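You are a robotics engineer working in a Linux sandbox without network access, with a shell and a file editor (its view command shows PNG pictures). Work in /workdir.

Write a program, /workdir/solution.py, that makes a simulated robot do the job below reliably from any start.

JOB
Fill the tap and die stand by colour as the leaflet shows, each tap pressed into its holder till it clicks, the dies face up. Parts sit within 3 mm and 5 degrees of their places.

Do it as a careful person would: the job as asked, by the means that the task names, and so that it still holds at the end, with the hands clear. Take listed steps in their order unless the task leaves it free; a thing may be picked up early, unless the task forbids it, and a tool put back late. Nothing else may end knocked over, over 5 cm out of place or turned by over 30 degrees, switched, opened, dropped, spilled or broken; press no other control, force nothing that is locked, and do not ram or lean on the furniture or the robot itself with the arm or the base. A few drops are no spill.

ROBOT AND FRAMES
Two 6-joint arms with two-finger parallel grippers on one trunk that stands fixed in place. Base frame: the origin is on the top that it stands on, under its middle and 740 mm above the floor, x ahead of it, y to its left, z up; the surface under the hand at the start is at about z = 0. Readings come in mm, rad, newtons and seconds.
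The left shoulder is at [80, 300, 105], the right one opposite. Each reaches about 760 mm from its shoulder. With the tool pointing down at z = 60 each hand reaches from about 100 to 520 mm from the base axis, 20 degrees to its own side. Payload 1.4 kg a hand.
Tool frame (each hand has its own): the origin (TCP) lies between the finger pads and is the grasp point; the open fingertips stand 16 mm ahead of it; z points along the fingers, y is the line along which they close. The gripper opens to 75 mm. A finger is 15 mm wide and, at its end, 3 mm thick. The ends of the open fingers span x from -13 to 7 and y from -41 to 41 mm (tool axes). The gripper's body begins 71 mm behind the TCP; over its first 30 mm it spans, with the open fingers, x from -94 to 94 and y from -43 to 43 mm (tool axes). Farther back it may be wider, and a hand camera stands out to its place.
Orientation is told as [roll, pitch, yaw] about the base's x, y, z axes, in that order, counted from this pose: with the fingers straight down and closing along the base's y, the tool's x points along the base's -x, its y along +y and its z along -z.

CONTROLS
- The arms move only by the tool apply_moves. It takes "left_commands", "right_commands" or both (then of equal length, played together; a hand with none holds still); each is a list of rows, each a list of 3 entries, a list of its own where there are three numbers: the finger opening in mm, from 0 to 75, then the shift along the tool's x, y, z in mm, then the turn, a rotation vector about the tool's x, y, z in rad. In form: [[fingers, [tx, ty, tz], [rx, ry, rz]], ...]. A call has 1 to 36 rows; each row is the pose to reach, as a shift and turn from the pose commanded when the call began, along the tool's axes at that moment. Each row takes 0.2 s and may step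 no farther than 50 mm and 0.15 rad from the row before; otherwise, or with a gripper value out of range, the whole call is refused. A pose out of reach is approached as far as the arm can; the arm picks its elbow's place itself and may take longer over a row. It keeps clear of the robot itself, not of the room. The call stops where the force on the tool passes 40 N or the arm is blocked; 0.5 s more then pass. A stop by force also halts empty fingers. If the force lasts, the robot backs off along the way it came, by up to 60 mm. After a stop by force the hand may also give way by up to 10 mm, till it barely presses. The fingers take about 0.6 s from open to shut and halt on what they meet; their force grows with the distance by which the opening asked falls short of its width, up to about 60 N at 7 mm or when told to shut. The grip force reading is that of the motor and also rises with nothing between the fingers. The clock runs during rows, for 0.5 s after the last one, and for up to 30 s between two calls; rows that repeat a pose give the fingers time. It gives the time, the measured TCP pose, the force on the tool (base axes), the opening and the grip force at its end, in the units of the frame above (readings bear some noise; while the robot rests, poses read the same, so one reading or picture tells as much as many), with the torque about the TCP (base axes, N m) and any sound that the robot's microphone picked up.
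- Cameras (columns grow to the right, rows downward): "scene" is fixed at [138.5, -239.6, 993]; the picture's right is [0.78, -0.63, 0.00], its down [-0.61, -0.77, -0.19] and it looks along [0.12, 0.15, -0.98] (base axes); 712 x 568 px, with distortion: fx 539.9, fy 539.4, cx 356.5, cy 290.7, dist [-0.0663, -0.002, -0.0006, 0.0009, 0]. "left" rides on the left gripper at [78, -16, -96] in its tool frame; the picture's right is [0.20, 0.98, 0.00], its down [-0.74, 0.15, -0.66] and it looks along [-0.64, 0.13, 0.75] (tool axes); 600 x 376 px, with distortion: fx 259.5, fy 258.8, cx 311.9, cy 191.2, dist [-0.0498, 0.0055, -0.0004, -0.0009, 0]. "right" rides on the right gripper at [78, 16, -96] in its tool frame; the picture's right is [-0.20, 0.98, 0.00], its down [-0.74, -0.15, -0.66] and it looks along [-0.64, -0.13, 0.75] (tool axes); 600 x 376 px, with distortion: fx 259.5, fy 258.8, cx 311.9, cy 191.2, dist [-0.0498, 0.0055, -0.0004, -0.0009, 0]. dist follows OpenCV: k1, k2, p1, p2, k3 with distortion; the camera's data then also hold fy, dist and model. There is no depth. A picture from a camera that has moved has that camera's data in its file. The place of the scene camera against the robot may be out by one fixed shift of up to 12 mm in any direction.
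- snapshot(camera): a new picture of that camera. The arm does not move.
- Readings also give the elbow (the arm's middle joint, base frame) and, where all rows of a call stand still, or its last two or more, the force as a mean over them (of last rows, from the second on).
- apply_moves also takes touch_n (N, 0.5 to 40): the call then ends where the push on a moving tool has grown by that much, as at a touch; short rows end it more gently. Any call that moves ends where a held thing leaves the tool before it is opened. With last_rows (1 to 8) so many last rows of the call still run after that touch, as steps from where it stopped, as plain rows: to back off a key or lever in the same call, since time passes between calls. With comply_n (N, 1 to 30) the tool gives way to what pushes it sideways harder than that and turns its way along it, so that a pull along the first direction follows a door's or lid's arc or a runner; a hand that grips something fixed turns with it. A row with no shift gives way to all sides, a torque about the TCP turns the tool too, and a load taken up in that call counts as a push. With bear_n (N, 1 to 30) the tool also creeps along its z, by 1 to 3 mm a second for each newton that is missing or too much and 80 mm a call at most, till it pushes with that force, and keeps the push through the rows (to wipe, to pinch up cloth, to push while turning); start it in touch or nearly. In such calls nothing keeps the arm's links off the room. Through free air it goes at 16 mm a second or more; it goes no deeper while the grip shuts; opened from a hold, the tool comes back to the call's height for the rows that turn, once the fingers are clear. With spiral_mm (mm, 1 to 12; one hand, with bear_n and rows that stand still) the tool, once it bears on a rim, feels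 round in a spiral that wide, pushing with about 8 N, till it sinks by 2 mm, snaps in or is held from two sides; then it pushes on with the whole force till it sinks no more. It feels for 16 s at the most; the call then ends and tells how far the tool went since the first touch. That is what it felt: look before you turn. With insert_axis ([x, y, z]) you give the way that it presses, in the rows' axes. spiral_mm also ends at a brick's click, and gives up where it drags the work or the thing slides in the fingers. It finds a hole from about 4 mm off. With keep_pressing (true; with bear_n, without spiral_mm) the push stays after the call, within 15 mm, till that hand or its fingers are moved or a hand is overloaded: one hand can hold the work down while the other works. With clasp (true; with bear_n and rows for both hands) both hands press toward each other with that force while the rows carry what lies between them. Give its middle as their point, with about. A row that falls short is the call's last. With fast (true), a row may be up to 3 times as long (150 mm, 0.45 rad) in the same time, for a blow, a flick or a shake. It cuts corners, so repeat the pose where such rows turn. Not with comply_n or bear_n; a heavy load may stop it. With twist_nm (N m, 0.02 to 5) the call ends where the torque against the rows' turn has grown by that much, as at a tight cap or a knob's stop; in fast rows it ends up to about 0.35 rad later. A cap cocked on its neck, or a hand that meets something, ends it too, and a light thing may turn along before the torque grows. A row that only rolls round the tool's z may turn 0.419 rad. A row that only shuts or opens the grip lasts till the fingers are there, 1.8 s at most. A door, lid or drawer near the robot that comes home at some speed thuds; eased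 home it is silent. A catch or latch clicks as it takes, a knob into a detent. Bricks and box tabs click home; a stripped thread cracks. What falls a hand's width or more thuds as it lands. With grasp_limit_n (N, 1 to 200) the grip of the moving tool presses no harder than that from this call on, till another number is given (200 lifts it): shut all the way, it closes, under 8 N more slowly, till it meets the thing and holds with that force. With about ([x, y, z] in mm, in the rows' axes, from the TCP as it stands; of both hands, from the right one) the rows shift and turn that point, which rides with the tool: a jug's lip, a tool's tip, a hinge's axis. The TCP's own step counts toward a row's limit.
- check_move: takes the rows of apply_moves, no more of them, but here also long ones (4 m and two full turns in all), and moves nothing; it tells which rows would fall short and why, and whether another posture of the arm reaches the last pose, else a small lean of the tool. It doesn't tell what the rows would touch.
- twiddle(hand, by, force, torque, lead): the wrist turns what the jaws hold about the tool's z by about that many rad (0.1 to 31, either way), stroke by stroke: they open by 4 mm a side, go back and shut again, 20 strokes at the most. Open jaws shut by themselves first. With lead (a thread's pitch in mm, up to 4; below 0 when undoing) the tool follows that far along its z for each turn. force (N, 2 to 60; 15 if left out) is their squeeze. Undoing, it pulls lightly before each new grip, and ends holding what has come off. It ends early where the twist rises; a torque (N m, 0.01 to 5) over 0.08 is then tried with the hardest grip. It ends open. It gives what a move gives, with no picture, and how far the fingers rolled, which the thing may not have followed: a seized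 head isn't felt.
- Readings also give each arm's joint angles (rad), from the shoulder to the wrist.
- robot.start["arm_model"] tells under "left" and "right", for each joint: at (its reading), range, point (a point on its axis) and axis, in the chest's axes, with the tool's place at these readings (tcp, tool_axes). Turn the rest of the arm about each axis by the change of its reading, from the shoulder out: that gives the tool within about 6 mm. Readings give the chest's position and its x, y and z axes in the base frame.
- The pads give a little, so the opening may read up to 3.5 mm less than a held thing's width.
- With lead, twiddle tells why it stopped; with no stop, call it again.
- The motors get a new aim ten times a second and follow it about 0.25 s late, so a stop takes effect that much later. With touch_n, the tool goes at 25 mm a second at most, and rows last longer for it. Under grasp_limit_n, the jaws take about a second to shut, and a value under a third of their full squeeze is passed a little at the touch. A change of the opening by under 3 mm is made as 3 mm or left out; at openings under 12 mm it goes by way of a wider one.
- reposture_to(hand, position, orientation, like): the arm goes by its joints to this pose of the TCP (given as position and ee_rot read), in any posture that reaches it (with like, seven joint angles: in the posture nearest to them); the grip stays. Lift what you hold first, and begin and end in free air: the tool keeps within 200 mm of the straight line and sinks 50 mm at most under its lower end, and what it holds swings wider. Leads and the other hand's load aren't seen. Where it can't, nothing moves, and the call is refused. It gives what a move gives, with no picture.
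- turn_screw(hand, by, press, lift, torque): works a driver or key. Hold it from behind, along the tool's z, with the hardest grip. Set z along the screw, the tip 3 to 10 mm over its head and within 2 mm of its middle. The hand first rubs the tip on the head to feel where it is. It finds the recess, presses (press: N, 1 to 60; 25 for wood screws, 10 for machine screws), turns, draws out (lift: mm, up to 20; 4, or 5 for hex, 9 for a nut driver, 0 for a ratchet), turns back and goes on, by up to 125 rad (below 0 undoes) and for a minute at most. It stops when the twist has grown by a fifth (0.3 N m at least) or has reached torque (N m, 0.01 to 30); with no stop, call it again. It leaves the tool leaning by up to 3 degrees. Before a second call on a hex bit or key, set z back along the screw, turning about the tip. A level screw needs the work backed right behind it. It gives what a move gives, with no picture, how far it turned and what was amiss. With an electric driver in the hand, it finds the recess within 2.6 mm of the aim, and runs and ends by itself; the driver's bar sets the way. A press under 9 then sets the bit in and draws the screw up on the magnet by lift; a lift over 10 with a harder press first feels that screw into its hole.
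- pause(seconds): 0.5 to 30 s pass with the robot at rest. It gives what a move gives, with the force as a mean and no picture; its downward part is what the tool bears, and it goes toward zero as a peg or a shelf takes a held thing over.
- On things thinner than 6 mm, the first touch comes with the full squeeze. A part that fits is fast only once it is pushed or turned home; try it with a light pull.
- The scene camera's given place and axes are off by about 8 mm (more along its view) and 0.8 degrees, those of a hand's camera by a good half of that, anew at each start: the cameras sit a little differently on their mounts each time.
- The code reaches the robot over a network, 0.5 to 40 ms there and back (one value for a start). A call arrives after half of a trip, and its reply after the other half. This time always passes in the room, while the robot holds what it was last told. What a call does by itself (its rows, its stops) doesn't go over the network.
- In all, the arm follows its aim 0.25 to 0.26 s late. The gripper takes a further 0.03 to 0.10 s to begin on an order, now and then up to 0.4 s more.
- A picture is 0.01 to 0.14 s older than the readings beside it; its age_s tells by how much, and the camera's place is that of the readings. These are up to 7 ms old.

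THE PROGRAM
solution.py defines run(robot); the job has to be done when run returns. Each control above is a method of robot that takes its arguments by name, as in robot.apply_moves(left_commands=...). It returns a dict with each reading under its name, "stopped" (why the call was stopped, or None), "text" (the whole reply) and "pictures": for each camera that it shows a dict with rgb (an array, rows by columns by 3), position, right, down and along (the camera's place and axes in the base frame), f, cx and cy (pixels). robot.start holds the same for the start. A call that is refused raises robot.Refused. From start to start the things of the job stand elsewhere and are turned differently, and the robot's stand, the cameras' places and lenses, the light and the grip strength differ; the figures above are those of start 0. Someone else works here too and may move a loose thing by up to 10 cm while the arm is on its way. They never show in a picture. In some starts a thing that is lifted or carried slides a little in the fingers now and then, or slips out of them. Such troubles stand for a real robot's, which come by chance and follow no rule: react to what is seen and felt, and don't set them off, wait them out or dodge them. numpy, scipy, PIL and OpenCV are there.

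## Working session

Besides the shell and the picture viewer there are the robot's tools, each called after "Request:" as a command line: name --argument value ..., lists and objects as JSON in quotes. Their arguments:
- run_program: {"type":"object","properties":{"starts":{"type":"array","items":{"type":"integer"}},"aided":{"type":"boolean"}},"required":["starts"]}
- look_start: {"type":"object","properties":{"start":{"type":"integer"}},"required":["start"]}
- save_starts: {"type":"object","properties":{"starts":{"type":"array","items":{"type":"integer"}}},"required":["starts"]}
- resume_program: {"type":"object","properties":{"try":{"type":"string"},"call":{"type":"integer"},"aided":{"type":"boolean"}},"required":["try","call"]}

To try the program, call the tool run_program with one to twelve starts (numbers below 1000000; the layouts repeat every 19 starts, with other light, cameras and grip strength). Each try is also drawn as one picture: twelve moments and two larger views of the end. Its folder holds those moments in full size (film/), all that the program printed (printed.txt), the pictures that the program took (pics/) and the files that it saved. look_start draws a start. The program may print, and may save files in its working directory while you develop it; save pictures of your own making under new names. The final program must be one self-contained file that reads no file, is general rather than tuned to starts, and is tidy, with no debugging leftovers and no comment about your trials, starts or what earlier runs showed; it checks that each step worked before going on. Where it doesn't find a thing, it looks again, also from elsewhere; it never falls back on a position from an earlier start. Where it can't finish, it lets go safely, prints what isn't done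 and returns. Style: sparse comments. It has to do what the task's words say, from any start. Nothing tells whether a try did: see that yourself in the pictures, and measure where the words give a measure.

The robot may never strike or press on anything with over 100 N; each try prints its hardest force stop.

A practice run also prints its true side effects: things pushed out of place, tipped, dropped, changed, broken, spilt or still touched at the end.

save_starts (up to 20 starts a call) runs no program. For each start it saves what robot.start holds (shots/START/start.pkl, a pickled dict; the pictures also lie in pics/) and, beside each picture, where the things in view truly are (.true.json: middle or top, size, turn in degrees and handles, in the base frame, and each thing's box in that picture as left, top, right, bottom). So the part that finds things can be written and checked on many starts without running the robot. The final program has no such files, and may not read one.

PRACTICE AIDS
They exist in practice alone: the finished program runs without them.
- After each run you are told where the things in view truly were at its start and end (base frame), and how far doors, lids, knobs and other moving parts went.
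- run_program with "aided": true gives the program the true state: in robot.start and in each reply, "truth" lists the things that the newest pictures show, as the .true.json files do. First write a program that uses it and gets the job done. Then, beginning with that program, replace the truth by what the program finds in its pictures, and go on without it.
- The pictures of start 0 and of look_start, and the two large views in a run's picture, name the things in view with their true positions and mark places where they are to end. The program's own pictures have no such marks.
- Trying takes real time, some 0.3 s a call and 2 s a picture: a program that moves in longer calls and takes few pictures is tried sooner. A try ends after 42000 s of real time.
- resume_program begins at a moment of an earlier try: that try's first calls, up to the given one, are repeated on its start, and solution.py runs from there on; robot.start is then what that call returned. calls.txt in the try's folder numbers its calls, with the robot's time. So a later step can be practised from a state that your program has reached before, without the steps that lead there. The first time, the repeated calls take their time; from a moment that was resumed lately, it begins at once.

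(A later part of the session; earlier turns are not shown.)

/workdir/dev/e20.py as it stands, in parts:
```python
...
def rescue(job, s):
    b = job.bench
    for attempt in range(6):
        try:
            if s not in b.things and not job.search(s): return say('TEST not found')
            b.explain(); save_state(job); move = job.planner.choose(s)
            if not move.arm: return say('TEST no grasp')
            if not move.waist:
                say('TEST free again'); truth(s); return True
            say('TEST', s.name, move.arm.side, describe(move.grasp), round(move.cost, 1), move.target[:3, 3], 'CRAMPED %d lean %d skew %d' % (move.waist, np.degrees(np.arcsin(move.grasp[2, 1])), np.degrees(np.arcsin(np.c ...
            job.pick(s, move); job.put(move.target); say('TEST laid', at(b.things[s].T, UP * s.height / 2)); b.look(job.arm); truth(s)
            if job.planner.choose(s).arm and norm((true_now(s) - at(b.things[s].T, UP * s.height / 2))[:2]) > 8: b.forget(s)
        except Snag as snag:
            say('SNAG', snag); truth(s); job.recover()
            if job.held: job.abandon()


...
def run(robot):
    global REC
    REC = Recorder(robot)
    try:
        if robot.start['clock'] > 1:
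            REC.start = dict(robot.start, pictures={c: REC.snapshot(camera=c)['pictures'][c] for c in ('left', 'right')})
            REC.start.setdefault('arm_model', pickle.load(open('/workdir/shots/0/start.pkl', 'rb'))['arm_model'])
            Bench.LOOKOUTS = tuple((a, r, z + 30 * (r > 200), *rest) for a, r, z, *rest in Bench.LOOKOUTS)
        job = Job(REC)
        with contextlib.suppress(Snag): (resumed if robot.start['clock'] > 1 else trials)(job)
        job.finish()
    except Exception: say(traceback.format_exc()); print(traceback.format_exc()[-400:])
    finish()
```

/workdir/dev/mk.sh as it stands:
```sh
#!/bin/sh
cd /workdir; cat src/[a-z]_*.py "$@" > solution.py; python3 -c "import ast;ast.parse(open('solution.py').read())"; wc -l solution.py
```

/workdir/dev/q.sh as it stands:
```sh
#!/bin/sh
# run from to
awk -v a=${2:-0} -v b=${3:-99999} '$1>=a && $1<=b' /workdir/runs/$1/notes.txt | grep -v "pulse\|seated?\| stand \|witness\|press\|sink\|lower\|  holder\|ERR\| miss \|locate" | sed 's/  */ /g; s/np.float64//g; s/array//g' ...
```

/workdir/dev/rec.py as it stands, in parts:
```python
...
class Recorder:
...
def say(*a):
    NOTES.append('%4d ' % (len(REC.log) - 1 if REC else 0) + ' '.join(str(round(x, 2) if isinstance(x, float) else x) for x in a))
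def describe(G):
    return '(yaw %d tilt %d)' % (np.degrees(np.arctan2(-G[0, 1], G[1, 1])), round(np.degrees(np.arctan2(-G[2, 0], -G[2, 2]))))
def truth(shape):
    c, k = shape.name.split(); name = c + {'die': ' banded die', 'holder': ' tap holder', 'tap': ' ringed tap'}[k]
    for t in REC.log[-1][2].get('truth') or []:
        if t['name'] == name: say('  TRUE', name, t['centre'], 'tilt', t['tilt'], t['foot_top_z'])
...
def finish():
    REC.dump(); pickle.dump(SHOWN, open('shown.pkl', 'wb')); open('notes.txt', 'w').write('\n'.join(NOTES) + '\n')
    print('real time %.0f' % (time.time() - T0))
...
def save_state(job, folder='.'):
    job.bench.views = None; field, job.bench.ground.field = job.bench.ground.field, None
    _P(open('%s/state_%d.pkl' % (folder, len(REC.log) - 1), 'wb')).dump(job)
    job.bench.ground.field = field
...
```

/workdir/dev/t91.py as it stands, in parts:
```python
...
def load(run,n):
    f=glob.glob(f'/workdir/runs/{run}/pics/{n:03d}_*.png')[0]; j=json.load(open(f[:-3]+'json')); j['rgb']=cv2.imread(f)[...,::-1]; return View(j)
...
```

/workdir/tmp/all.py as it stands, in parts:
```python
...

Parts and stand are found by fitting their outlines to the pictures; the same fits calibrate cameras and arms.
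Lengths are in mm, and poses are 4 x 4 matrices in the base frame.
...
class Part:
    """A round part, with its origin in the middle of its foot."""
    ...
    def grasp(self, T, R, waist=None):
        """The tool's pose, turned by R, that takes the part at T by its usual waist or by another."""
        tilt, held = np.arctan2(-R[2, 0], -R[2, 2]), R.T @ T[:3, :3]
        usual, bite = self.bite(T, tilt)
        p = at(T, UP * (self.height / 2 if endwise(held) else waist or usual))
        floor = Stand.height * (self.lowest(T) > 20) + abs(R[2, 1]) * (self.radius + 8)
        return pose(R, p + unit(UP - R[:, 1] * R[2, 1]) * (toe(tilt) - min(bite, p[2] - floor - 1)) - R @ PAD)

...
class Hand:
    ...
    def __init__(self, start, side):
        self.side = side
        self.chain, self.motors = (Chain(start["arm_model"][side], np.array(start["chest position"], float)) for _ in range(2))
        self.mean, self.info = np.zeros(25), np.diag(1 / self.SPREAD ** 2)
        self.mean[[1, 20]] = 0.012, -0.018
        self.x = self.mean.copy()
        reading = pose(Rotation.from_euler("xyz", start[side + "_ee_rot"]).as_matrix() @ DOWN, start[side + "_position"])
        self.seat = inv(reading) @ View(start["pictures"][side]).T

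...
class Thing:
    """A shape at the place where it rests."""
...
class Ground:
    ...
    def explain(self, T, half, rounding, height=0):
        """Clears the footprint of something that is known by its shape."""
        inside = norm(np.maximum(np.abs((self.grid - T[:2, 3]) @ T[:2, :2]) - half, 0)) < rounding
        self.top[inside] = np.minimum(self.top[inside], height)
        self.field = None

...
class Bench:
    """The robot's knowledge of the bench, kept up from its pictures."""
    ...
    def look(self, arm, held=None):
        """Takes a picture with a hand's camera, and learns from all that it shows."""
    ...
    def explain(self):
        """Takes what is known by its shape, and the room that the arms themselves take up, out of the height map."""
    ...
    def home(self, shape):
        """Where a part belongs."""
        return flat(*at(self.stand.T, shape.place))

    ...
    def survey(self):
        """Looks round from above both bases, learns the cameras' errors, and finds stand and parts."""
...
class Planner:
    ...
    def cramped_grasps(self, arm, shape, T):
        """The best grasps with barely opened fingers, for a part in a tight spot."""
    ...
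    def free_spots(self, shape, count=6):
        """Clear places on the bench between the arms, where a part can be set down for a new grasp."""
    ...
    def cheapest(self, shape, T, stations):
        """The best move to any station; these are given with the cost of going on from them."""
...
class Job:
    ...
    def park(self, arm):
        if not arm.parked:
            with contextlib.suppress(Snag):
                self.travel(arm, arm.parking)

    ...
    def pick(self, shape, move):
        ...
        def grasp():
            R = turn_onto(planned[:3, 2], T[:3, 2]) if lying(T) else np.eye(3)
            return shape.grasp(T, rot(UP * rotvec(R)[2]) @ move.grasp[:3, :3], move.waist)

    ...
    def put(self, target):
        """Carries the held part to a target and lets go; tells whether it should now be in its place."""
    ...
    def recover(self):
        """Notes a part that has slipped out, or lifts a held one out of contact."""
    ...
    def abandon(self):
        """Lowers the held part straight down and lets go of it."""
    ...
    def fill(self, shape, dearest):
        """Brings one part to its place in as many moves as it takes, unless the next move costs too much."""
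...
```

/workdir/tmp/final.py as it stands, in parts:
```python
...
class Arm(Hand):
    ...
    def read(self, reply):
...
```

Request:
run_program --starts '[467,473]' --aided true

```text
start 467: the program ran to its end; ended at 311 s after 200 calls; force stops 0; side effects: none; picture: runs/056_start467/film.png
truly, at the start (base frame, mm): yellow tap holder middle [254.0, -361.0, 23.0], turned -48.0 degrees; yellow banded die middle [582.0, 79.0, 6.0], turned -24.0 degrees; red tap holder middle [480.0, -307.0, 23.0], turned -113.0 degrees; red banded die middle [302.0, 73.0, 7.0], turned -90.0 degrees; green tap holder middle [343.0, -440.0, 23.0], turned -101.0 degrees; green banded die middle [491.0, 96.0, 9.0], turned -64.0 degrees; blue tap holder middle [488.0, -433.0, 23.0], turned 98.0 degrees; blue banded die middle [155.0, 47.0, 11.0], turned 101.0 degrees; yellow ringed tap middle [402.0, 6.0, 49.0], turned -90.0 degrees; red ringed tap middle [272.0, 6.0, 54.0], turned -90.0 degrees; green ringed tap middle [467.0, 6.0, 61.0], turned -90.0 degrees; blue ringed tap middle [337.0, 6.0, 64.0], turned -90.0 degrees; knurled nut middle [357.0, 338.0, 86.0], turned -90.0 degrees; chaser middle [381.0, 359.0, 45.0], turned -45.0 degrees; pipe guide middle [357.0, 383.0, 77.0], turned -90.0 degrees; die head cover middle [357.0, 383.0, 71.0], turned -90.0 degrees
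truly, at the end (base frame, mm): yellow tap holder middle [254.0, -361.0, 23.0], turned -48.0 degrees; yellow banded die middle [347.0, -100.0, 27.0], turned -13.0 degrees; red tap holder middle [480.0, -307.0, 23.0], turned -113.0 degrees; red banded die middle [347.0, -165.0, 29.0], turned -157.0 degrees; green tap holder middle [343.0, -440.0, 23.0], turned -101.0 degrees; green banded die middle [347.0, -232.0, 31.0], turned 139.0 degrees; blue tap holder middle [488.0, -433.0, 23.0], turned 98.0 degrees; blue banded die middle [347.0, -304.0, 33.0], turned -11.0 degrees; yellow ringed tap middle [402.0, 6.0, 49.0], turned -90.0 degrees; red ringed tap middle [272.0, 6.0, 54.0], turned -90.0 degrees; green ringed tap middle [467.0, 6.0, 61.0], turned -90.0 degrees; blue ringed tap middle [337.0, 6.0, 64.0], turned -90.0 degrees; pipe guide middle [357.0, 383.0, 77.0], turned -90.0 degrees; die head cover middle [357.0, 383.0, 71.0], turned -90.0 degrees; chaser middle [381.0, 359.0, 45.0], turned -45.0 degrees; chaser middle [381.0, 407.0, 45.0], turned 45.0 degrees
Not done: yellow holder, red holder, green holder, blue holder, yellow tap, red tap, green tap, blue tap
real time 303

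start 473: the program ran to its end; ended at 358 s after 223 calls; force stops 0; side effects: none; picture: runs/056_start473/film.png
truly, at the start (base frame, mm): yellow tap holder middle [344.0, -419.0, 23.0], turned -1.0 degrees; yellow banded die middle [663.0, 6.0, 6.0], turned -27.0 degrees; red tap holder middle [493.0, -341.0, 23.0], turned 150.0 degrees; red banded die middle [346.0, 85.0, 7.0], turned -70.0 degrees; green tap holder middle [207.0, -247.0, 23.0], turned 82.0 degrees; green banded die middle [540.0, 35.0, 9.0], turned -71.0 degrees; blue tap holder middle [486.0, -436.0, 23.0], turned 61.0 degrees; blue banded die middle [154.0, 183.0, 11.0], turned 77.0 degrees; yellow ringed tap middle [321.0, 1.0, 49.0], turned -83.0 degrees; red ringed tap middle [192.0, -16.0, 54.0], turned -83.0 degrees; green ringed tap middle [385.0, 9.0, 61.0], turned -83.0 degrees; blue ringed tap middle [256.0, -8.0, 64.0], turned -83.0 degrees; knurled nut middle [357.0, 338.0, 86.0], turned -90.0 degrees; pipe guide middle [357.0, 383.0, 77.0], turned -90.0 degrees; die head cover middle [357.0, 383.0, 71.0], turned -90.0 degrees; chaser middle [381.0, 407.0, 45.0], turned 45.0 degrees
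truly, at the end (base frame, mm): yellow tap holder middle [344.0, -419.0, 23.0], turned -1.0 degrees; yellow banded die middle [347.0, -100.0, 27.0], turned -125.0 degrees; red tap holder middle [493.0, -341.0, 23.0], turned 150.0 degrees; red banded die middle [347.0, -165.0, 29.0], turned -62.0 degrees; green tap holder middle [207.0, -247.0, 23.0], turned 82.0 degrees; green banded die middle [347.0, -232.0, 31.0], turned -153.0 degrees; blue tap holder middle [486.0, -436.0, 23.0], turned 61.0 degrees; blue banded die middle [347.0, -304.0, 33.0], turned -101.0 degrees; yellow ringed tap middle [321.0, 1.0, 49.0], turned -83.0 degrees; red ringed tap middle [192.0, -16.0, 54.0], turned -83.0 degrees; green ringed tap middle [385.0, 9.0, 61.0], turned -83.0 degrees; blue ringed tap middle [256.0, -8.0, 64.0], turned -83.0 degrees; knurled nut middle [357.0, 338.0, 86.0], turned -90.0 degrees; pipe guide middle [357.0, 383.0, 77.0], turned -90.0 degrees; die head cover middle [357.0, 383.0, 71.0], turned -90.0 degrees; chaser middle [381.0, 407.0, 45.0], turned 45.0 degrees
Not done: yellow holder, red holder, green holder, blue holder, yellow tap, red tap, green tap, blue tap
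real time 340
```

```bash
cd /workdir && cp tmp/final_v12.py solution.py; for r in 056_start467 056_start473; do echo $r; sh dev/q.sh $r | grep -A16 "yellow die [lr]" | head -75; done
```

```text
056_start467
 144 yellow die right (yaw 12 tilt 44) 20.0 [150. 15. 0.] None
 147 spot 0.98 69 [-1.1 -1. -1.4]
 149 spot 0.94 66 [-0.4 -0. -0.5]
 149 at grasp [ 10.7 2.6 -11.8]
 156 spot 0.78 54 [-1.3 0.9 -0.4]
 156 at grasp [-2.7 -1. -8.7]
 162 spot 0.88 36 [-1.2 1.1 -0.1]
 162 at grasp [-2. 0.8 -1.4]
 163 gap 28.6 53.6
 164 in hand 0.92 28 [0. 0. 0.1] [ 7.7 2.3 -7.4]
 167 in hand 0.97 30 [ 0.3 -0.1 -0.2] [ 5.2 4.3 -5. ]
 173 yellow die right (yaw 73 tilt 0) 3.7 [ 343. -100.8 22. ] None
 175 spot 0.95 52 [ 0. 0.1 -0.4]
 177 spot 0.58 35 [0.4 0.3 0.9]
 177 at grasp [ 0.3 -0. -12.6]
 180 spot 0.56 34 [1.1 0. 0.1]
 180 at grasp [ 0.7 -0.3 -1.9]
 181 gap 28.6 53.6
 182 in hand 0.63 27 [-0.4 0. -0.1] [ 0.3 -3.6 0. ]
 185 in hand 0.75 33 [-0.1 -0.1 0.3] [ 0.1 2.5 -0. ]
 188 in hand 0.8 35 [-0.1 -0.1 0.4] [-0.6 4.1 -0. ]
 193 in hand 0.81 35 [-0.1 -0.1 0.4] [-0.1 4.3 -0. ]
 198 TRUE yellow banded die [347.0, -100.0, 27.0] tilt 0 [22.0, 33.0]
056_start473
 164 yellow die left (yaw -19 tilt 46) 31.0 [195. 90. 0.] CRAMPED 5 lean -5 skew -5
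 167 spot 0.93 65 [-0.3 0.9 -0.6]
 175 spot 0.86 36 [-1.2 1.2 -0.1]
 175 at grasp [ 8.4 -2.4 -12.8]
 181 spot 0.92 39 [-0.3 -0.8 0.8]
 181 at grasp [ 0.3 -0.7 -0.1]
 182 gap 28.8 53.1
 183 in hand 0.67 19 [-0.8 -0.9 -0.1] [-18.2 3.3 18.9]
 186 SLID 0.87 29 [-7.9 -0.7 11.1] [-15.9 10. 19.7]
 193 yellow die right (yaw 58 tilt 10) 3.8 [339.3 -99.7 22. ] None
 196 spot 0.92 61 [ 0.4 0.5 -1.7]
 196 SNAG the part is not where it was
 196 TRUE yellow banded die [202.0, 100.0, 6.0] tilt 0 [0.0, 11.0]
 196 yellow die right (yaw 71 tilt 10) 3.8 [339.2 -99.8 22. ] None
 198 spot 0.9 57 [-0.5 0.9 -1.8]
 200 spot 0.98 64 [-0.5 0.2 -0.8]
 200 at grasp [ 2.1 2.5 -13.5]
 205 spot 0.98 64 [ 0.3 -0.2 0. ]
 205 at grasp [ 2.1 -0. 1.1]
 206 gap 28.8 53.1
 207 in hand 1.0 45 [-0.1 -0.1 -0. ] [ 2.9 -2.1 -0.5]
 210 in hand 0.95 43 [ 0. -0. -0.] [ 1.3 -1.2 -0.2]
 216 in hand 1.0 45 [-0. -0. 0.] [ 1.1 -1.6 -0.2]
 221 TRUE yellow banded die [347.0, -100.0, 27.0] tilt 0 [22.0, 33.0]
```

```bash
cd /workdir && cat > dev/e23.py <<'E'


def resumed(job):
    b = job.bench; b.survey()
    for s in b.shapes[1:4]:
        b.things[s] = Thing(s, b.home(s)); job.done.add(s)
    s = b.shapes[0]; b.things.pop(s, None); b.last_seen[s] = np.array([656., 9, 0]); b.explain(); save_state(job)
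    for arm in b.arms: job.park(arm)
    job.fill(s, np.inf)


def trials(job):
    b, pl = job.bench, job.planner; b.survey(); rng = np.random.default_rng(1)
    holds = Part.standing_holds
    for s in b.shapes[:4] + [b.shapes[4], b.shapes[6]]:
        sign = rng.choice([-1, 1]); top = max(h[2] for h in holds(s))
        Part.standing_holds = lambda self: [h for h in holds(self) if abs(h[2] - sign * top) < 1e-6]
        try:
            T = b.things[s].T; pl.known = {}
            for arm in b.arms: pl.known[arm.side, T.tobytes()] = pl.cramped_grasps(arm, s, T)
            move = pl.cheapest(s, T, [(0, spot) for spot in pl.free_spots(s)])
            Part.standing_holds = holds
            if move.arm:
                say('TEST', s.name, move.arm.side, describe(move.grasp), round(move.cost, 1), move.target[:3, 3], 'lean %d' % np.degrees(np.arcsin(move.grasp[2, 1])))
                job.pick(s, move); job.put(move.target); b.look(job.arm); say('TEST laid', b.things[s].T[:3, 3]); truth(s)
        except Snag as snag:
            say('SNAG', snag); truth(s); job.recover()
            if job.held: job.abandon()
        job.fill(s, np.inf)


def run(robot):
    global REC
    REC = Recorder(robot)
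    try:
        if robot.start['clock'] > 1:
            REC.start = dict(robot.start, pictures={c: REC.snapshot(camera=c)['pictures'][c] for c in ('left', 'right')})
            REC.start.setdefault('arm_model', pickle.load(open('/workdir/shots/0/start.pkl', 'rb'))['arm_model'])
            Bench.LOOKOUTS = tuple((a, r, z + 30 * (r > 200), *rest) for a, r, z, *rest in Bench.LOOKOUTS)
        job = Job(REC)
        with contextlib.suppress(Snag): (resumed if robot.start['clock'] > 1 else trials)(job)
        job.finish()
    except Exception: say(traceback.format_exc()); print(traceback.format_exc()[-400:])
    finish()
E
sh dev/mk.sh dev/rec.py dev/e23.py; sed -n 205,222p runs/053_start473/calls.txt
```

```text
2469 solution.py
205 397.7 s apply_moves
206 400.9 s apply_moves
207 400.9 s snapshot
208 405.7 s apply_moves
209 409.0 s apply_moves
210 409.0 s snapshot
211 413.0 s apply_moves
212 416.2 s apply_moves
213 416.3 s snapshot
214 416.8 s snapshot
215 422.0 s apply_moves
216 423.8 s apply_moves
217 423.9 s snapshot
218 429.4 s apply_moves
219 433.0 s apply_moves
220 433.0 s snapshot
221 441.6 s apply_moves
222 443.2 s apply_moves
```

Request:
resume_program --try "053_start473" --call 199 --aided true

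```text
start 473: the program ran to its end; ended at 570 s after 105 calls; force stops 0; side effects: none; picture: runs/057_start473/film.png
truly, at the start (base frame, mm): yellow tap holder middle [344.0, -419.0, 23.0], turned -1.0 degrees; yellow banded die middle [663.0, 6.0, 6.0], turned -27.0 degrees; red tap holder middle [493.0, -341.0, 23.0], turned 150.0 degrees; red banded die middle [346.0, 85.0, 7.0], turned -70.0 degrees; green tap holder middle [207.0, -247.0, 23.0], turned 82.0 degrees; green banded die middle [540.0, 35.0, 9.0], turned -71.0 degrees; blue tap holder middle [486.0, -436.0, 23.0], turned 61.0 degrees; blue banded die middle [154.0, 183.0, 11.0], turned 77.0 degrees; yellow ringed tap middle [321.0, 1.0, 49.0], turned -83.0 degrees; red ringed tap middle [192.0, -16.0, 54.0], turned -83.0 degrees; green ringed tap middle [385.0, 9.0, 61.0], turned -83.0 degrees; blue ringed tap middle [256.0, -8.0, 64.0], turned -83.0 degrees; knurled nut middle [357.0, 338.0, 86.0], turned -90.0 degrees; pipe guide middle [357.0, 383.0, 77.0], turned -90.0 degrees; die head cover middle [357.0, 383.0, 71.0], turned -90.0 degrees; chaser middle [381.0, 407.0, 45.0], turned 45.0 degrees
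truly, at the end (base frame, mm): yellow tap holder middle [344.0, -419.0, 23.0], turned -1.0 degrees; yellow banded die middle [347.0, -100.0, 27.0], turned 151.0 degrees; red tap holder middle [493.0, -341.0, 23.0], turned 150.0 degrees; red banded die middle [347.0, -165.0, 29.0], turned -62.0 degrees; green tap holder middle [207.0, -247.0, 23.0], turned 82.0 degrees; green banded die middle [347.0, -232.0, 31.0], turned -153.0 degrees; blue tap holder middle [486.0, -436.0, 23.0], turned 61.0 degrees; blue banded die middle [347.0, -304.0, 33.0], turned -15.0 degrees; yellow ringed tap middle [321.0, 1.0, 49.0], turned -83.0 degrees; red ringed tap middle [192.0, -16.0, 54.0], turned -83.0 degrees; green ringed tap middle [385.0, 9.0, 61.0], turned -83.0 degrees; blue ringed tap middle [256.0, -8.0, 64.0], turned -83.0 degrees; knurled nut middle [357.0, 338.0, 86.0], turned -90.0 degrees; pipe guide middle [357.0, 383.0, 77.0], turned -90.0 degrees; die head cover middle [357.0, 383.0, 71.0], turned -90.0 degrees; chaser middle [381.0, 407.0, 45.0], turned 45.0 degrees
Not done: yellow holder, red holder, green holder, blue holder, yellow tap, red tap, green tap, blue tap
real time 395
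```

Request:
run_program --starts '[505,513]' --aided true

```text
start 505: the program ran to its end; ended at 502 s after 352 calls; force stops 0; side effects: none; picture: runs/058_start505/film.png
truly, at the start (base frame, mm): yellow tap holder middle [254.0, -361.0, 23.0], turned -48.0 degrees; yellow banded die middle [582.0, 79.0, 6.0], turned -24.0 degrees; red tap holder middle [480.0, -307.0, 23.0], turned -113.0 degrees; red banded die middle [302.0, 73.0, 7.0], turned -90.0 degrees; green tap holder middle [343.0, -440.0, 23.0], turned -101.0 degrees; green banded die middle [491.0, 96.0, 9.0], turned -64.0 degrees; blue tap holder middle [488.0, -433.0, 23.0], turned 98.0 degrees; blue banded die middle [155.0, 47.0, 11.0], turned 101.0 degrees; yellow ringed tap middle [402.0, 6.0, 49.0], turned -90.0 degrees; red ringed tap middle [272.0, 6.0, 54.0], turned -90.0 degrees; green ringed tap middle [467.0, 6.0, 61.0], turned -90.0 degrees; blue ringed tap middle [337.0, 6.0, 64.0], turned -90.0 degrees; knurled nut middle [357.0, 338.0, 86.0], turned -90.0 degrees; pipe guide middle [357.0, 383.0, 77.0], turned -90.0 degrees; die head cover middle [357.0, 383.0, 71.0], turned -90.0 degrees; chaser middle [381.0, 407.0, 45.0], turned 45.0 degrees
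truly, at the end (base frame, mm): yellow tap holder middle [407.0, -100.0, 29.0], turned 5.0 degrees; yellow banded die middle [347.0, -100.0, 27.0], turned -35.0 degrees; red tap holder middle [480.0, -307.0, 23.0], turned -113.0 degrees; red banded die middle [347.0, -165.0, 29.0], turned -106.0 degrees; green tap holder middle [407.0, -232.0, 29.0], turned -98.0 degrees; green banded die middle [347.0, -232.0, 31.0], turned 165.0 degrees; blue tap holder middle [488.0, -433.0, 23.0], turned 98.0 degrees; blue banded die middle [347.0, -304.0, 33.0], turned -6.0 degrees; yellow ringed tap middle [402.0, 6.0, 49.0], turned -90.0 degrees; red ringed tap middle [272.0, 6.0, 54.0], turned -90.0 degrees; green ringed tap middle [467.0, 6.0, 61.0], turned -90.0 degrees; blue ringed tap middle [337.0, 6.0, 64.0], turned -90.0 degrees; knurled nut middle [357.0, 338.0, 86.0], turned -90.0 degrees; die head cover middle [357.0, 383.0, 71.0], turned -90.0 degrees; scrap tray middle [357.0, 211.0, 15.0], turned -90.0 degrees; draining block middle [370.0, 6.0, 14.0], turned -90.0 degrees
Not done: red holder, blue holder, yellow tap, red tap, green tap, blue tap
real time 474

start 513: the program ran to its end; ended at 583 s after 414 calls; force stops 0; side effects: none; picture: runs/058_start513/film.png
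truly, at the start (base frame, mm): yellow tap holder middle [290.0, -361.0, 23.0], turned 132.0 degrees; yellow banded die middle [612.0, 63.0, 6.0], turned -15.0 degrees; red tap holder middle [514.0, -192.0, 23.0], turned -66.0 degrees; red banded die middle [226.0, 153.0, 7.0], turned -102.0 degrees; green tap holder middle [177.0, -210.0, 23.0], turned 175.0 degrees; green banded die middle [418.0, 154.0, 9.0], turned 21.0 degrees; blue tap holder middle [508.0, -326.0, 23.0], turned -82.0 degrees; blue banded die middle [186.0, 59.0, 11.0], turned -77.0 degrees; yellow ringed tap middle [393.0, 54.0, 49.0], turned -82.0 degrees; red ringed tap middle [264.0, 36.0, 54.0], turned -82.0 degrees; green ringed tap middle [457.0, 63.0, 61.0], turned -82.0 degrees; blue ringed tap middle [329.0, 45.0, 64.0], turned -82.0 degrees; knurled nut middle [357.0, 388.0, 86.0], turned -90.0 degrees; scrap tray middle [357.0, 261.0, 15.0], turned -90.0 degrees; chaser middle [333.0, 409.0, 45.0], turned -135.0 degrees; pipe guide middle [357.0, 433.0, 77.0], turned -90.0 degrees
truly, at the end (base frame, mm): yellow tap holder middle [407.0, -50.0, 29.0], turned 167.0 degrees; yellow banded die middle [347.0, -50.0, 27.0], turned -105.0 degrees; red tap holder middle [514.0, -192.0, 23.0], turned -66.0 degrees; red banded die middle [347.0, -115.0, 29.0], turned -112.0 degrees; green tap holder middle [407.0, -182.0, 29.0], turned 116.0 degrees; green banded die middle [347.0, -183.0, 31.0], turned -16.0 degrees; blue tap holder middle [508.0, -326.0, 23.0], turned -82.0 degrees; blue banded die middle [346.0, -254.0, 33.0], turned 117.0 degrees; yellow ringed tap middle [393.0, 54.0, 49.0], turned -82.0 degrees; red ringed tap middle [264.0, 36.0, 54.0], turned -82.0 degrees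; green ringed tap middle [457.0, 63.0, 61.0], turned -82.0 degrees; blue ringed tap middle [329.0, 45.0, 64.0], turned -82.0 degrees; knurled nut middle [357.0, 388.0, 86.0], turned -90.0 degrees; pipe guide middle [357.0, 433.0, 77.0], turned -90.0 degrees; die head cover middle [357.0, 433.0, 71.0], turned -90.0 degrees; scrap tray middle [357.0, 261.0, 15.0], turned -90.0 degrees
Not done: red holder, blue holder, yellow tap, red tap, green tap, blue tap
real time 561
```

```bash
cd /workdir && cp tmp/final_v12.py solution.py; sh dev/q.sh 057_start473 | head -40; for r in 058_start505 058_start513; do echo $r; sh dev/q.sh $r | grep "TEST\|SNAG\|SLID\|REMARK\|gap\|TRUE" | cut -c1-100 | awk '/TEST/{n=3} n-->0' ; done; grep -c . runs/058*/notes.txt; grep -h "SNAG\|SLID" runs/058*/notes.txt
```

```text
 50 found [644.3 89.4 5.5] 0
 50 TRUE yellow banded die [652.0, 89.0, 6.0] tilt 0 [0.0, 11.0]
 50 yellow die left (yaw 8 tilt 46) 54.9 [ 135. -105. 0.] CRAMPED 5 lean 10 skew 10
 53 spot 0.99 69 [-0.3 -0.1 0.3]
 61 spot 0.89 36 [ 1.9 2.5 -0.1]
 61 at grasp [ 12. 6.2 -12.1]
 67 spot 0.97 41 [1. 0.9 0.3]
 67 at grasp [ 0.3 0.7 -1.2]
 68 gap 28.8 53.2
 69 in hand 0.5 16 [-0.3 1.6 -0.5] [ 17.5 -8.1 -17.2]
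 72 in hand 0.56 18 [-0.6 1.8 -0.4] [ 15.1 -16.4 -15.5]
 79 yellow die right (yaw 116 tilt 0) 4.0 [340.2 -98.8 22. ] None
 82 spot 0.93 51 [-0. 0.5 -2.3]
 84 spot 0.94 56 [ 0.2 -0.1 -0.9]
 84 at grasp [ -0.3 -0.4 -12.3]
 86 spot 0.9 55 [ 0. -0. -0.9]
 86 at grasp [-0.2 0.2 0.6]
 87 gap 28.8 52.7
 88 in hand 1.0 40 [ 0. -0.3 -0.1] [ 1.5 -5.2 -0. ]
 91 in hand 0.73 29 [-0.1 -0. 0.1] [ 0.3 -1.9 -0. ]
 96 in hand 0.79 32 [-0. 0. -0.] [ 0.1 -2.5 -0. ]
 98 in hand 0.74 30 [ 0. 0. -0.] [ 0.1 -1.4 0. ]
 103 TRUE yellow banded die [347.0, -100.0, 27.0] tilt 0 [22.0, 33.0]
058_start505
 42 TEST yellow die right (yaw 71 tilt 42) 29.4 [210. 135. 0.] lean -10
 59 gap 29.1 54.4
 71 TEST laid [211.9 135. 0. ]
 71 TRUE yellow banded die [215.0, 133.0, 6.0] tilt 0 [0.0, 11.0]
 78 gap 28.5 53.9
 98 TEST red die left (yaw -64 tilt 42) 20.8 [ 210. -135. 0.] lean 11
 119 gap 37.8 53.9
 130 TEST laid [ 211.6 -134.1 0. ]
 130 TRUE red banded die [216.0, -136.0, 7.0] tilt 0 [0.0, 14.0]
 139 gap 36.8 53.6
 159 TEST green die left (yaw -74 tilt 28) 21.2 [180. -60. 0.] lean 11
 172 gap 45.4 53.9
 184 TEST laid [183.8 -58.1 0. ]
 184 TRUE green banded die [186.0, -60.0, 9.0] tilt 0 [0.0, 18.0]
 192 gap 43.8 53.9
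 204 TEST blue die left (yaw -84 tilt 18) 20.5 [150. 75. 0.] lean 11
 218 gap 56.3 53.3
 229 TEST laid [154.2 71.5 0. ]
 229 TRUE blue banded die [156.0, 70.0, 11.0] tilt 0 [0.0, 22.0]
 237 gap 54.1 54.1
 254 TEST yellow holder right (yaw 24 tilt 6) 16.7 [195. -75. 0.] lean -11
 264 gap 39.4 53.3
 275 TEST laid [195.6 -80.2 0. ]
 275 TRUE yellow tap holder [198.0, -80.0, 23.0] tilt 0 [0.0, 46.0]
 284 gap 37.1 53.8
 301 TEST green holder right (yaw -19 tilt 49) 20.5 [135. -15. 0.] lean -11
 312 gap 39.7 54.1
 323 TEST laid [131.5 -11.6 0. ]
 323 TRUE green tap holder [133.0, -12.0, 23.0] tilt 0 [0.0, 46.0]
 330 gap 37.1 53.6
058_start513
 42 TEST yellow die left (yaw -30 tilt 42) 20.0 [210. -60. 0.] lean -10
 55 gap 29.1 59.4
 59 SLID 0.57 25 [-0.7 0.9 8.7] [ -8.6 226.1 6.4]
 67 TEST laid [203.9 -51.8 0. ]
 67 TRUE yellow banded die [206.0, -52.0, 6.0] tilt 0 [0.0, 11.0]
 76 gap 28.8 60.0
 96 TEST red die left (yaw -41 tilt 18) 20.6 [240. 150. 0.] lean 11
 112 gap 37.9 60.2
 123 TEST laid [238.3 146. 0. ]
 123 TRUE red banded die [240.0, 148.0, 7.0] tilt 0 [0.0, 14.0]
 134 gap 37.0 60.1
 196 TEST green die left (yaw -22 tilt 36) 20.8 [ 210. -120. 0.] lean 11
 210 gap 45.4 59.6
 221 TEST laid [ 213.6 -118.1 0. ]
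 221 TRUE green banded die [217.0, -118.0, 9.0] tilt 0 [0.0, 18.0]
 229 gap 43.9 60.4
 245 TEST blue die left (yaw -55 tilt 28) 20.6 [165. -30. 0.] lean 11
 265 SNAG the fingers do not get round the part
 265 TRUE blue banded die [186.0, 58.0, 11.0] tilt 0 [0.0, 22.0]
 290 TEST yellow holder right (yaw -1 tilt 6) 16.3 [165. -90. 0.] lean -11
 298 gap 39.8 60.0
 309 TEST laid [159.8 -92.7 0. ]
 309 TRUE yellow tap holder [161.0, -92.0, 23.0] tilt 0 [0.0, 46.0]
 317 gap 37.4 59.9
 353 TEST green holder left (yaw -70 tilt 46) 16.3 [150. -90. 0.] lean -11
 371 gap 39.4 59.9
 375 SLID 0.79 40 [ 5.5 0.6 -0.4] [ -8.1 118.9 11.3]
 383 TEST laid [150.9 -92.7 0. ]
 383 TRUE green tap holder [153.0, -94.0, 23.0] tilt 0 [0.0, 46.0]
 392 gap 37.2 60.1
runs/058_start505/notes.txt:271
runs/058_start513/notes.txt:321
  59   SLID 0.57 25 [-0.7  0.9  8.7] [ -8.6 226.1   6.4]
 137 SNAG the arm was stopped
 265 SNAG the fingers do not get round the part
 375   SLID 0.79 40 [ 5.5  0.6 -0.4] [ -8.1 118.9  11.3]
```

```bash
cd /workdir && export OMP_NUM_THREADS=1 OPENBLAS_NUM_THREADS=1 && cat dev/final.py && python3 dev/final.py && wc tmp/final.py && diff tmp/final_v12.py tmp/final.py
```

```text
import glob,ast,re,builtins,collections
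src=''.join(open(f).read() for f in sorted(glob.glob('/workdir/src/[a-z]_*.py')))
out=''.join(l for l in src.splitlines(True) if not l.rstrip().endswith('#D'))
tree=ast.parse(out)
defined=set(dir(builtins))
for n in ast.walk(tree):
    if isinstance(n,(ast.FunctionDef,ast.ClassDef)): defined.add(n.name)
    if isinstance(n,ast.Name) and isinstance(n.ctx,ast.Store): defined.add(n.id)
    if isinstance(n,ast.arg): defined.add(n.arg)
    if isinstance(n,ast.alias): defined.add(n.asname or n.name)
    if isinstance(n,ast.ExceptHandler) and n.name: defined.add(n.name)
loads=collections.Counter(n.id for n in ast.walk(tree) if isinstance(n,ast.Name) and isinstance(n.ctx,ast.Load))
attrs=collections.Counter(n.attr for n in ast.walk(tree) if isinstance(n,ast.Attribute) and isinstance(n.ctx,ast.Load))
print('undefined',set(loads)-defined)
print('unused defs',[n.name for n in ast.walk(tree) if isinstance(n,(ast.FunctionDef,ast.ClassDef)) and not loads[n.name]+attrs[n.name] and n.name[:2]!='__'])
print('unused imports',[n.asname or n.name for n in ast.walk(tree) if isinstance(n,ast.alias) and not loads[n.asname or n.name]])
print('unused attrs',{n.attr for n in ast.walk(tree) if isinstance(n,ast.Attribute) and isinstance(n.ctx,ast.Store) and not attrs[n.attr]})
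for c in [tree]+[n for n in ast.walk(tree) if isinstance(n,ast.ClassDef)]:
    for s in c.body:
        if isinstance(s,ast.Assign):
            for n in ast.walk(s):
                if isinstance(n,ast.Name) and isinstance(n.ctx,ast.Store) and not loads[n.id]+attrs[n.id]: print('unused const',n.id)
for f in ast.walk(tree):
    if isinstance(f,ast.FunctionDef):
        st={n.id for n in ast.walk(f) if isinstance(n,ast.Name) and isinstance(n.ctx,ast.Store)}|{a.arg for a in f.args.args}|{n.name for n in ast.walk(f) if isinstance(n,ast.ExceptHandler) and n.name}
        ld={n.id for n in ast.walk(f) if isinstance(n,ast.Name) and isinstance(n.ctx,ast.Load)}
        u=st-ld-{'_','self'}
        if u: print('unused local',f.name,u)
print('lines',out.count('\n'),'longest',sorted(map(len,out.split('\n')))[-12:], 'over 140:',sum(len(l)>140 for l in out.split('\n')))
open('/workdir/tmp/final.py','w').write(out)
undefined set()
unused defs []
unused imports []
unused attrs set()
unused const RED
unused const BLUE
unused local likeness {'T', 'view'}
unused local bite {'tilt', 'T'}
unused local bite {'tilt'}
unused local outline {'eye'}
lines 2327 longest [130, 130, 131, 131, 131, 131, 131, 132, 132, 134, 135, 136] over 140: 0
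  2327  14902 115106 tmp/final.py
409a410,414
>     def standing_holds(self):
>         """The same for a part that stands; the turn counts from the line to the arm's base."""
>         leans = np.linspace(-1, 1, 5) * min((self.height - 4) / (2 * self.radius + 8), 0.2)
>         return [(self.mark, turn, lean, 150 * lean ** 2) for turn in np.radians(range(-70, 71, 7)) for lean in leans]
> 
897a903,906
>     @property
>     def parked(self):
>         return norm(self.parking[:3, 3] - self.T[:3, 3]) < 30
> 
1155a1165
>             tall = ndimage.binary_dilation(top >= self.TALL, np.ones((9, 9)))
1157c1167
<                 top[i] = np.where(top[i] < self.TALL, top[i], np.minimum(np.maximum(top[i - 1], 15) + 2.3 * self.CELL, top[i]))
---
>                 top[i] = np.where(tall[i], np.minimum(np.maximum(top[i - 1], 15) + 2.3 * self.CELL, top[i]), top[i])
1565a1576,1578
>     def sunk(self, shape, T):
>         return not lying(T) and (self.bench.on_stand(T[:3, 3]) or isinstance(shape, Tap))
> 
1568,1569c1581
<         seated = not lying(T) and (self.bench.on_stand(T[:3, 3]) or isinstance(shape, Tap))
<         return shape.depth + self.HOVER if seated else self.HOVER
---
>         return self.HOVER + shape.depth * self.sunk(shape, T)
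1586c1598
<         """From 0 to 1, how badly each eye sees the paint of a lying part: end on, or past something."""
---
>         """From 0 to 1, how badly each eye sees the paint of a part: end on, or past something."""
1633,1637c1645,1649
<         """The best grasps with barely opened fingers, for a part that lies in a tight spot."""
<         heading, found = np.arctan2(T[1, 2], T[0, 2]), []
<         for waist, turn, lean, extra in shape.holds():
<             poses = [shape.grasp(T, rot(UP * (heading + turn)) @ rot([lean, 0, 0]) @ tool_rot(yaw, tilt), waist)
<                      for yaw in (0, np.pi) for tilt in np.radians(range(-42, 43, 12))]
---
>         """The best grasps with barely opened fingers, for a part in a tight spot."""
>         way, found = T[:2, 2] if lying(T) else T[:2, 3] - arm.chain.base, []
>         for waist, turn, lean, extra in shape.holds() if lying(T) else shape.standing_holds():
>             poses = [shape.grasp(T, rot(UP * (np.arctan2(way[1], way[0]) + turn)) @ rot([lean, 0, 0]) @ tool_rot(yaw, tilt), waist)
>                      for yaw in (0, np.pi)[:1 + lying(T)] for tilt in np.radians([-42, -30, -18, -6, 6, 18, 28, 36, 42, 46, 49])]
1662a1675,1676
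>         # A cramped grasp only serves to bring a part into the open.
>         casual = lying(target) or not lying(T) and not self.bench.on_stand(target[:3, 3])
1666c1680
<                     if move.cost < best.cost and (lying(target) or not move.waist):
---
>                     if move.cost < best.cost and (casual or not move.waist):
1717c1731,1732
<                 for arm in self.bench.arms * int(lying(T)):
---
>             if best.cost > 25:
>                 for arm in self.bench.arms * (not self.sunk(shape, T)):
1744,1745c1759,1760
<             q = arm.chain.ik(T)
<             if arm.chain.margin(q) > 0.1 and np.min(self.clearance(arm, q[None], 75)) > 22:
---
>             q, sight = arm.chain.ik(T), self.bench.ground.distance(point - np.arange(90, distance, 10)[:, None] * ray)
>             if arm.chain.margin(q) > 0.1 and sight.min() > 0 and np.min(self.clearance(arm, q[None], 75)) > 22:
1811c1826
<         if norm(arm.parking[:3, 3] - arm.T[:3, 3]) > 30:
---
>         if not arm.parked:
1849c1864,1865
<         bench, views, checked = self.bench, [], []
---
>         bench, checked = self.bench, []
>         views = [bench.look(arm) for arm in bench.arms if not arm.parked]
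1863,1864c1879,1880
<                 # Right beside an arm's base there may be no closer look to be had.
<                 if merit > 0.2 and (close or any(norm(mark[:2] - arm.chain.base) < 170 for arm in bench.arms)):
---
>                 # Where no closer look is to be had it takes more to be sure, unless an arm's base hides much of the part.
>                 if merit > (0.2 if close or any(norm(mark[:2] - arm.chain.base) < 170 for arm in bench.arms) else 0.42):
2077c2093
<         under, over = (11, 6) if lying(T) else (4.5, 2)
---
>         under, over = (11, 6) if lying(T) or move.waist else (4.5, 2)
```

```bash
cd /workdir && cp tmp/final.py solution.py && cp tmp/final.py tmp/final_v13.py && rm -rf tmp/src_v13 && cp -r src tmp/src_v13 && python3 -c "import ast;ast.parse(open('solution.py').read())" && grep -n "RED\|BLUE" solution.py | head; grep -n "#" solution.py | head -60; grep -n "open(" solution.py
```

```text
196:YELLOW, RED, GREEN, BLUE, TABLE, WOOD, STEEL, LIGHT = range(8)
26:# ---------------------------------------------------------------- geometry
194:# ---------------------------------------------------------------- pictures
213:    # In deep shade the bench is a deeper green.
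296:# ---------------------------------------------------------------- shapes
493:            # The sleeve's underside is black.
500:        # Between the fingers its top is shaded, so any step in colour has to do.
566:# ---------------------------------------------------------------- edge fitting
579:        # Steel faces on edge mirror the bench.
601:        # Shaded wood looks yellow too, but is darker than the paint.
613:    # Green paint differs from the green bench more in depth of colour than in brightness.
707:# ---------------------------------------------------------------- searching a picture
768:# ---------------------------------------------------------------- the arms
1128:# ---------------------------------------------------------------- free space
1164:            # The tall things ahead are the leaflets, which lean back.
1197:# ---------------------------------------------------------------- what is where
1202:    # Look-out poses about an arm's base: inward heading, radius, height, turn, tilt, finger opening.
1504:# ---------------------------------------------------------------- planning
1660:        # On the open bench, a part that is set down a little aslant rights itself.
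1675:        # A cramped grasp only serves to bring a part into the open.
1801:# ---------------------------------------------------------------- the job
1804:    # Aims at a seat, ahead of and beside the camera's view, to be tried in turn.
1840:    # ------------------------------------------------------------ seeing
1879:                # Where no closer look is to be had it takes more to be sure, unless an arm's base hides much of the part.
1920:            # A holder's black stub is left out, as it merges with the hole behind it.
1926:            # A tap's turn hardly shows from here; it is left to the other hand's camera.
2023:    # ------------------------------------------------------------ handling
2036:        # A faint fit will do where it bears out the known place.
2049:        # The fingers have centred the part and, unless they took it askew, set it square.
2071:            # In a tight spot, the fingers are lined up before they go down past its edges.
2239:    # ------------------------------------------------------------ the order of work
2302:            # Awkward parts wait for the others of their step, and get a further try before the next step begins.
```

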